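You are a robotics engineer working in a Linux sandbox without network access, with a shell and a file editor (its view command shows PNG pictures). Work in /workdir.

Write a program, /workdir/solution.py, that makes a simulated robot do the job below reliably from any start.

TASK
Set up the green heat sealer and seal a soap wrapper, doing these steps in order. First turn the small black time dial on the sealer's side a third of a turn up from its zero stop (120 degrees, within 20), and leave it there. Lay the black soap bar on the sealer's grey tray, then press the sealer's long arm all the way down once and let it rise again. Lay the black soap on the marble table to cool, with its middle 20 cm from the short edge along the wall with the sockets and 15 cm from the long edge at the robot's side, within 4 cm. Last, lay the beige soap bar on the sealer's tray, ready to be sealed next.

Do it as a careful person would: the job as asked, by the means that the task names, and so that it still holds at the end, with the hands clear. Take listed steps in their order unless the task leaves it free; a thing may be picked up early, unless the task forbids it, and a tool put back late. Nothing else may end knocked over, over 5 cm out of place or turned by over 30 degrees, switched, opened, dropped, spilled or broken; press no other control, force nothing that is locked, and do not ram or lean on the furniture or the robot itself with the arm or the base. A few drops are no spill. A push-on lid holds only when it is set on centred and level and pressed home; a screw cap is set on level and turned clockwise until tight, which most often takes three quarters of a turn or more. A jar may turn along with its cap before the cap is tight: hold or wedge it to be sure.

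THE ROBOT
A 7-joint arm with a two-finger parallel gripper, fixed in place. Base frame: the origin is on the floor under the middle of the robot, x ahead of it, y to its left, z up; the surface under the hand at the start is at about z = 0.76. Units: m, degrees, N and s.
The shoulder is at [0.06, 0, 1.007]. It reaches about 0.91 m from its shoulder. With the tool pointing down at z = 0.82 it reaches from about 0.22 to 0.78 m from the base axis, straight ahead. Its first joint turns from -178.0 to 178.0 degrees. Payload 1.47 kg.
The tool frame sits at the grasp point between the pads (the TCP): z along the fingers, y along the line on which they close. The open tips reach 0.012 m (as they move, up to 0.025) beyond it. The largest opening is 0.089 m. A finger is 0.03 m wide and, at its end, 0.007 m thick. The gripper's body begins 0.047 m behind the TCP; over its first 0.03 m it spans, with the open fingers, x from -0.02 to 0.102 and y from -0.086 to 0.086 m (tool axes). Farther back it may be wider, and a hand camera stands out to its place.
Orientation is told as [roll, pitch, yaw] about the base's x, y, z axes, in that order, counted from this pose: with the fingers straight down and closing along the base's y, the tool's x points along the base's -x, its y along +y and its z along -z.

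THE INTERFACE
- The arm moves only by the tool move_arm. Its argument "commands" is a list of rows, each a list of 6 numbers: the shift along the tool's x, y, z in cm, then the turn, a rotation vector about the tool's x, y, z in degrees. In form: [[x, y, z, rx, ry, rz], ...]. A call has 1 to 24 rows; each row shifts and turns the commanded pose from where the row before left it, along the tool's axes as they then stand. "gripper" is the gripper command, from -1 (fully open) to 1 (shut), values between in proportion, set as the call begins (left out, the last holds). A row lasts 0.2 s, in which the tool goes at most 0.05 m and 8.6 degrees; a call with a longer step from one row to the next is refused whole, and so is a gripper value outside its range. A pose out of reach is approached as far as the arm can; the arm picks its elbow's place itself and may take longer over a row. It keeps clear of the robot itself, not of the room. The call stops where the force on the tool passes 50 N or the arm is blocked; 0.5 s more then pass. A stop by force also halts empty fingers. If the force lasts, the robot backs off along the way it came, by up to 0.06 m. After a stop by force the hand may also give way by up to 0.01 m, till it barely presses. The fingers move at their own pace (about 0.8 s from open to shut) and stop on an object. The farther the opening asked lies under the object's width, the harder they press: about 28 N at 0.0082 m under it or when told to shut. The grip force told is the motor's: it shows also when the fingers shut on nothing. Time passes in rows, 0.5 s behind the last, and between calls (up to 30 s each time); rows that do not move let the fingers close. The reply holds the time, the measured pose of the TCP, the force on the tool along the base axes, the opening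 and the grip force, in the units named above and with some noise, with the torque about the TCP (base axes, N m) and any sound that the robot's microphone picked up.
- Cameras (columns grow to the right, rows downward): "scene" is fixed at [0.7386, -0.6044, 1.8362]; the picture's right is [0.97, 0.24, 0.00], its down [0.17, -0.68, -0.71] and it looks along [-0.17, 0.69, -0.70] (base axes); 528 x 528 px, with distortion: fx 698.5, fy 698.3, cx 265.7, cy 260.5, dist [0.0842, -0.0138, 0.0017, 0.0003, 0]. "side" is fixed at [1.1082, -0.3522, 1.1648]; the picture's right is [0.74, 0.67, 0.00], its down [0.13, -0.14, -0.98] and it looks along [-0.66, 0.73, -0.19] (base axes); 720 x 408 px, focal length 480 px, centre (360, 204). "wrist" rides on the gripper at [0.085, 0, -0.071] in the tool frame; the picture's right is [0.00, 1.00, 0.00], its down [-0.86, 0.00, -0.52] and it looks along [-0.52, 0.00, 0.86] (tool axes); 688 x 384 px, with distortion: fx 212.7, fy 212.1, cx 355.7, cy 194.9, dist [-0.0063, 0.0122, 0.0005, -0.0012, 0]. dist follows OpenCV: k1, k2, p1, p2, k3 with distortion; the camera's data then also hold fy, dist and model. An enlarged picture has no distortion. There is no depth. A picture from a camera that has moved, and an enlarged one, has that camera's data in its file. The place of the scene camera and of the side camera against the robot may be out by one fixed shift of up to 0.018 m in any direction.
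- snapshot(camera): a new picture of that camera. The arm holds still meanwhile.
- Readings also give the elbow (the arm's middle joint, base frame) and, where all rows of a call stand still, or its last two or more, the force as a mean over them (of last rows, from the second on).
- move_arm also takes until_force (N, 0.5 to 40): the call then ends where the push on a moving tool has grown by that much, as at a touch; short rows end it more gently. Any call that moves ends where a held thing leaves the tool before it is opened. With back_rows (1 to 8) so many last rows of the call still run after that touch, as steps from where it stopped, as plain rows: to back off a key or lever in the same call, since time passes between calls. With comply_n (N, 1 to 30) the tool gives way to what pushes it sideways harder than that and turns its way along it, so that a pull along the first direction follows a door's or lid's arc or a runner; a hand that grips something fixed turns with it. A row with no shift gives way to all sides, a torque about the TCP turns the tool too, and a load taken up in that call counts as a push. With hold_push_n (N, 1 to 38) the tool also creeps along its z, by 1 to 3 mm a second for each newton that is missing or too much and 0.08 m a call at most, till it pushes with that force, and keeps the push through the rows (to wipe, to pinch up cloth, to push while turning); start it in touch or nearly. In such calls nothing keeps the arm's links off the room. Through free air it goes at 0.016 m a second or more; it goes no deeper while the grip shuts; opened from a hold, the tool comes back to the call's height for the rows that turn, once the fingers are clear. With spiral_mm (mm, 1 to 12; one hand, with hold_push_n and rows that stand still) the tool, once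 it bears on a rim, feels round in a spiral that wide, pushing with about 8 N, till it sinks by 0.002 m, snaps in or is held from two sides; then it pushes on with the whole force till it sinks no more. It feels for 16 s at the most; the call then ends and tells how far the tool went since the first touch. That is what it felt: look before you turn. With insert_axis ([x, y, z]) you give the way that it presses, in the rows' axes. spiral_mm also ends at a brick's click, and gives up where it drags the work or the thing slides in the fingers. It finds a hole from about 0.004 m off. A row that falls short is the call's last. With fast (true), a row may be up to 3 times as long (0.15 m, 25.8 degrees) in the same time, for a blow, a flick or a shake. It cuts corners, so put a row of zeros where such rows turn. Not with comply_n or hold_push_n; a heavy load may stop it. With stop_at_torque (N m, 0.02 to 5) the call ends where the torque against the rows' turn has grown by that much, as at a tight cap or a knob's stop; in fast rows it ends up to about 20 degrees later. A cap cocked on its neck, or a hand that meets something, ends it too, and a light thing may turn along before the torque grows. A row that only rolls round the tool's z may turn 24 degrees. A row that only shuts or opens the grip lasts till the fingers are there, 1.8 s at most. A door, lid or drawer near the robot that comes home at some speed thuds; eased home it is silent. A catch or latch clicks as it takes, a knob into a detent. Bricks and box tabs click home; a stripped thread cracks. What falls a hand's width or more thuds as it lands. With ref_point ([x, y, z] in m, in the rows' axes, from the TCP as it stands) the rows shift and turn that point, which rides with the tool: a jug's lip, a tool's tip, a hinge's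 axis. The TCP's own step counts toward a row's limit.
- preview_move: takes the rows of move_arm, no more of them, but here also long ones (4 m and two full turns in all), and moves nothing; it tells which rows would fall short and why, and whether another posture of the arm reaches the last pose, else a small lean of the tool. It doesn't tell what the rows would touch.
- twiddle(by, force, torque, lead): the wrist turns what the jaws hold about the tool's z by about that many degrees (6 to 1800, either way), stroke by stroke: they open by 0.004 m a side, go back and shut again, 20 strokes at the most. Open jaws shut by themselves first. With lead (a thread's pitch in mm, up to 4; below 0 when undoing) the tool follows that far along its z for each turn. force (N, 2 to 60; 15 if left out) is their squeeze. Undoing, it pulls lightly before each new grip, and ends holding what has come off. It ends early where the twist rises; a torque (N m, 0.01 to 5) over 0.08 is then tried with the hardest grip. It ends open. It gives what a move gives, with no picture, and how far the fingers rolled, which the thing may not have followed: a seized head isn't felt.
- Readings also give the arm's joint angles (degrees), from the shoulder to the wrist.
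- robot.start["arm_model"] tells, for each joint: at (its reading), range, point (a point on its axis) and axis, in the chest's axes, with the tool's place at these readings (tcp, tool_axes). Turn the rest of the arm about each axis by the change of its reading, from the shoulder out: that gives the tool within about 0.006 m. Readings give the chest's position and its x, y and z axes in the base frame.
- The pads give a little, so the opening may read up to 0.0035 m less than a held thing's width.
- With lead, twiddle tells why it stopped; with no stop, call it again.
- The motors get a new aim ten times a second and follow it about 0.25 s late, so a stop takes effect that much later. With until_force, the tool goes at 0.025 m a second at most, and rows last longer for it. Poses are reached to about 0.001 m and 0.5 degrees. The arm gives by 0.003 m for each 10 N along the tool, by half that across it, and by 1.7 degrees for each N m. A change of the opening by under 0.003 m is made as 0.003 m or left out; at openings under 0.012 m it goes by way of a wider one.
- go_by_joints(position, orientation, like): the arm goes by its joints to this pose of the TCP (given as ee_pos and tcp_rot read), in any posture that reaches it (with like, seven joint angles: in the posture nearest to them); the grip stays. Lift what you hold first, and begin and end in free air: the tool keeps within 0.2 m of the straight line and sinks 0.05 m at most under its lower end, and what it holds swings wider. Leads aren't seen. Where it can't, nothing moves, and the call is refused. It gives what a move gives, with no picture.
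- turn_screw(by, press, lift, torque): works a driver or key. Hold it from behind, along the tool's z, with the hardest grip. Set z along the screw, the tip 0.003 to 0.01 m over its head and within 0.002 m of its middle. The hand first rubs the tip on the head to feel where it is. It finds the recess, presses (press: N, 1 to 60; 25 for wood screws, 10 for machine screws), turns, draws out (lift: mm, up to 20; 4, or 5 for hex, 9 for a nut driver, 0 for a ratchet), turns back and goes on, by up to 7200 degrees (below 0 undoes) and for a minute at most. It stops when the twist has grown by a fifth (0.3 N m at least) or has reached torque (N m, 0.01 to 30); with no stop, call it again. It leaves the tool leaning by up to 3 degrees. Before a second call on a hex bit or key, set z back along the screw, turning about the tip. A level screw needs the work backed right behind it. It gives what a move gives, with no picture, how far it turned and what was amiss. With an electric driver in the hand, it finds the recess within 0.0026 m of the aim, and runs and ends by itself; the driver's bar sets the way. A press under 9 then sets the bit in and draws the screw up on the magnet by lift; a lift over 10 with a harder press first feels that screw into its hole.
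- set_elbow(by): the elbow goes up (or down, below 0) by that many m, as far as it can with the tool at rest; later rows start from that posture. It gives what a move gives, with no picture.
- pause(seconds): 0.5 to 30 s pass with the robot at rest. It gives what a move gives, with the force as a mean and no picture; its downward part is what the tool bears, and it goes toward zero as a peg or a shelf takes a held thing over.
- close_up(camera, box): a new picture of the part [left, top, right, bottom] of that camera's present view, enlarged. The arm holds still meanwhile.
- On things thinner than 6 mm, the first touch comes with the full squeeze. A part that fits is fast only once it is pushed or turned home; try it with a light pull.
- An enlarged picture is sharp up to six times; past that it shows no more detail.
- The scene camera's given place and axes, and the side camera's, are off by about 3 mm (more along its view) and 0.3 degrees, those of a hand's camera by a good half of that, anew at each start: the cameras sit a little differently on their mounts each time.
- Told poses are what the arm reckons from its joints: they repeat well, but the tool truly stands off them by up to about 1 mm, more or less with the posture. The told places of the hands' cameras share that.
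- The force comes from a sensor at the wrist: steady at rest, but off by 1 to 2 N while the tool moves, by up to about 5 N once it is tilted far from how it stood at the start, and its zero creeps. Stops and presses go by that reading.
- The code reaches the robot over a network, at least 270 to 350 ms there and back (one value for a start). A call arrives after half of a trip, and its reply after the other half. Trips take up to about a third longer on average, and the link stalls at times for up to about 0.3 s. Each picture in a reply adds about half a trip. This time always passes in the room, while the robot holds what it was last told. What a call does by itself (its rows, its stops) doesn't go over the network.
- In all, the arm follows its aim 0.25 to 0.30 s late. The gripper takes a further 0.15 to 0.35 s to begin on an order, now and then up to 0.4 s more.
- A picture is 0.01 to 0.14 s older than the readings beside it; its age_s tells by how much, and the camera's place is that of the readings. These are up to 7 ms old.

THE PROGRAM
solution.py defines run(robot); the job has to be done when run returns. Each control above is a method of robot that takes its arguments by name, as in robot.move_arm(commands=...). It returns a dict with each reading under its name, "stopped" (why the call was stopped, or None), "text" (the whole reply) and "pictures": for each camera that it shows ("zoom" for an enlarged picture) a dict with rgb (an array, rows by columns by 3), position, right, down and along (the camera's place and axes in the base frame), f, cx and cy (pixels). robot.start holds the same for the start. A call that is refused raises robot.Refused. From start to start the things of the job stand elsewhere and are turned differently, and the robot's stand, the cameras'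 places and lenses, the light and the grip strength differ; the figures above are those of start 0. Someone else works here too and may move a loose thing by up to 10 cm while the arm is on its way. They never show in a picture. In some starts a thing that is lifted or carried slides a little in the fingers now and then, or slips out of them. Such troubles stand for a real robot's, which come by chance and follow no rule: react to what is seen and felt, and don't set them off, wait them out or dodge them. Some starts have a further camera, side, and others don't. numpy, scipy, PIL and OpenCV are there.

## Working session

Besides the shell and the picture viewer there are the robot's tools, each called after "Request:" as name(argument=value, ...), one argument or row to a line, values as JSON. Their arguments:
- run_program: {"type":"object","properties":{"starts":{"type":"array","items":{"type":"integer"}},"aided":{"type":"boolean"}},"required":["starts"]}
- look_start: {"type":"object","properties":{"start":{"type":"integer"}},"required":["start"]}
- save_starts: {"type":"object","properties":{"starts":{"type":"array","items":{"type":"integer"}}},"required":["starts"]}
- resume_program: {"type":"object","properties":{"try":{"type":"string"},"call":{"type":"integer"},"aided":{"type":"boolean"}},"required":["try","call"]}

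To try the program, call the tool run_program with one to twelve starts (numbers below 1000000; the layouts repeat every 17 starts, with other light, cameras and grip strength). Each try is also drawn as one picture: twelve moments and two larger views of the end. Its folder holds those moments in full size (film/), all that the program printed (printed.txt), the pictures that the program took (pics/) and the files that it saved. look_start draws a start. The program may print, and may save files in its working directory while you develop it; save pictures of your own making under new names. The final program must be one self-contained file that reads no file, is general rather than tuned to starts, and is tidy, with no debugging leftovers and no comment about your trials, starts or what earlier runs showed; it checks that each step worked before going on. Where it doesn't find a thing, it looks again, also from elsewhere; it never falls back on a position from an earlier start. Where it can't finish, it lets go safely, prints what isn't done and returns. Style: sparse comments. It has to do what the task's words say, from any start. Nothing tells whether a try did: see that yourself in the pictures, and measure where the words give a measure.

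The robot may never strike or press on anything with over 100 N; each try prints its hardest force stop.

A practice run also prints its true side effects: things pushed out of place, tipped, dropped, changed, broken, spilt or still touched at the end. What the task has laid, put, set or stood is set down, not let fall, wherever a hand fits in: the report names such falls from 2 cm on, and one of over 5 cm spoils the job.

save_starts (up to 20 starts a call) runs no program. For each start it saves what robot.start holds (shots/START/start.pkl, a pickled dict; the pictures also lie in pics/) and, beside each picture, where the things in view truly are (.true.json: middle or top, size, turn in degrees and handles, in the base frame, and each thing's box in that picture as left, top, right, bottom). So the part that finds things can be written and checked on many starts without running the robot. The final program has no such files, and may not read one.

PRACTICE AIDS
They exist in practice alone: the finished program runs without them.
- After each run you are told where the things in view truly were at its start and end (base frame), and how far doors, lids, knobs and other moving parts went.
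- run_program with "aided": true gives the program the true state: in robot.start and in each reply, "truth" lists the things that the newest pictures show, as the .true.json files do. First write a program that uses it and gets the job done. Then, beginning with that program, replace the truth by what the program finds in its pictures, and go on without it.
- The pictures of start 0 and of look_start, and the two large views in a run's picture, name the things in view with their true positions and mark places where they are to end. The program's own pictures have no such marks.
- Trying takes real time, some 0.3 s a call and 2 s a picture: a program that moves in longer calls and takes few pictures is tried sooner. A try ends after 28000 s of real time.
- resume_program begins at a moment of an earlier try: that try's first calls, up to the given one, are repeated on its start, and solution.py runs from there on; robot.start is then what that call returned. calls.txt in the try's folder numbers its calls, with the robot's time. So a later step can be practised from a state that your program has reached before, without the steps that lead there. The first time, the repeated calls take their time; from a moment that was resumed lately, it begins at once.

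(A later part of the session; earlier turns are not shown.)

View /workdir/dev/m1.png

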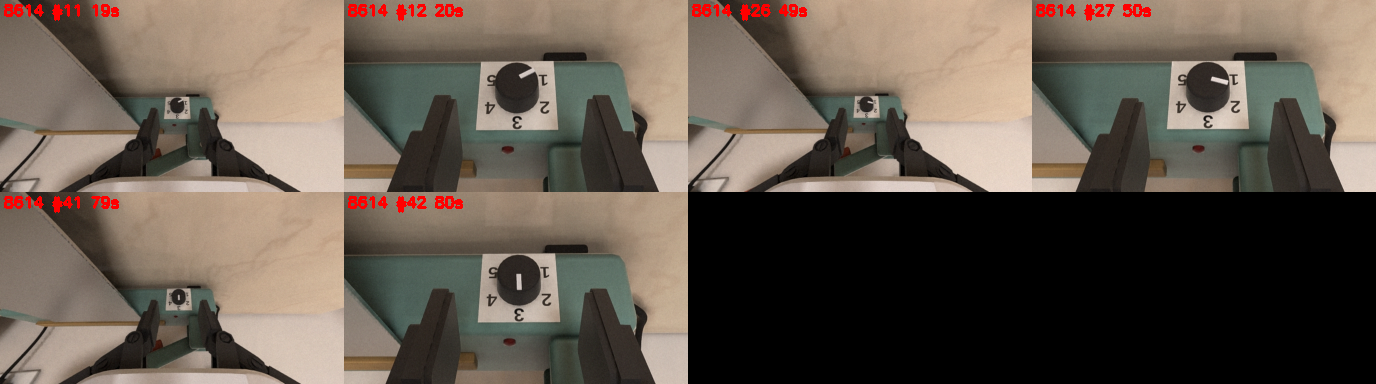

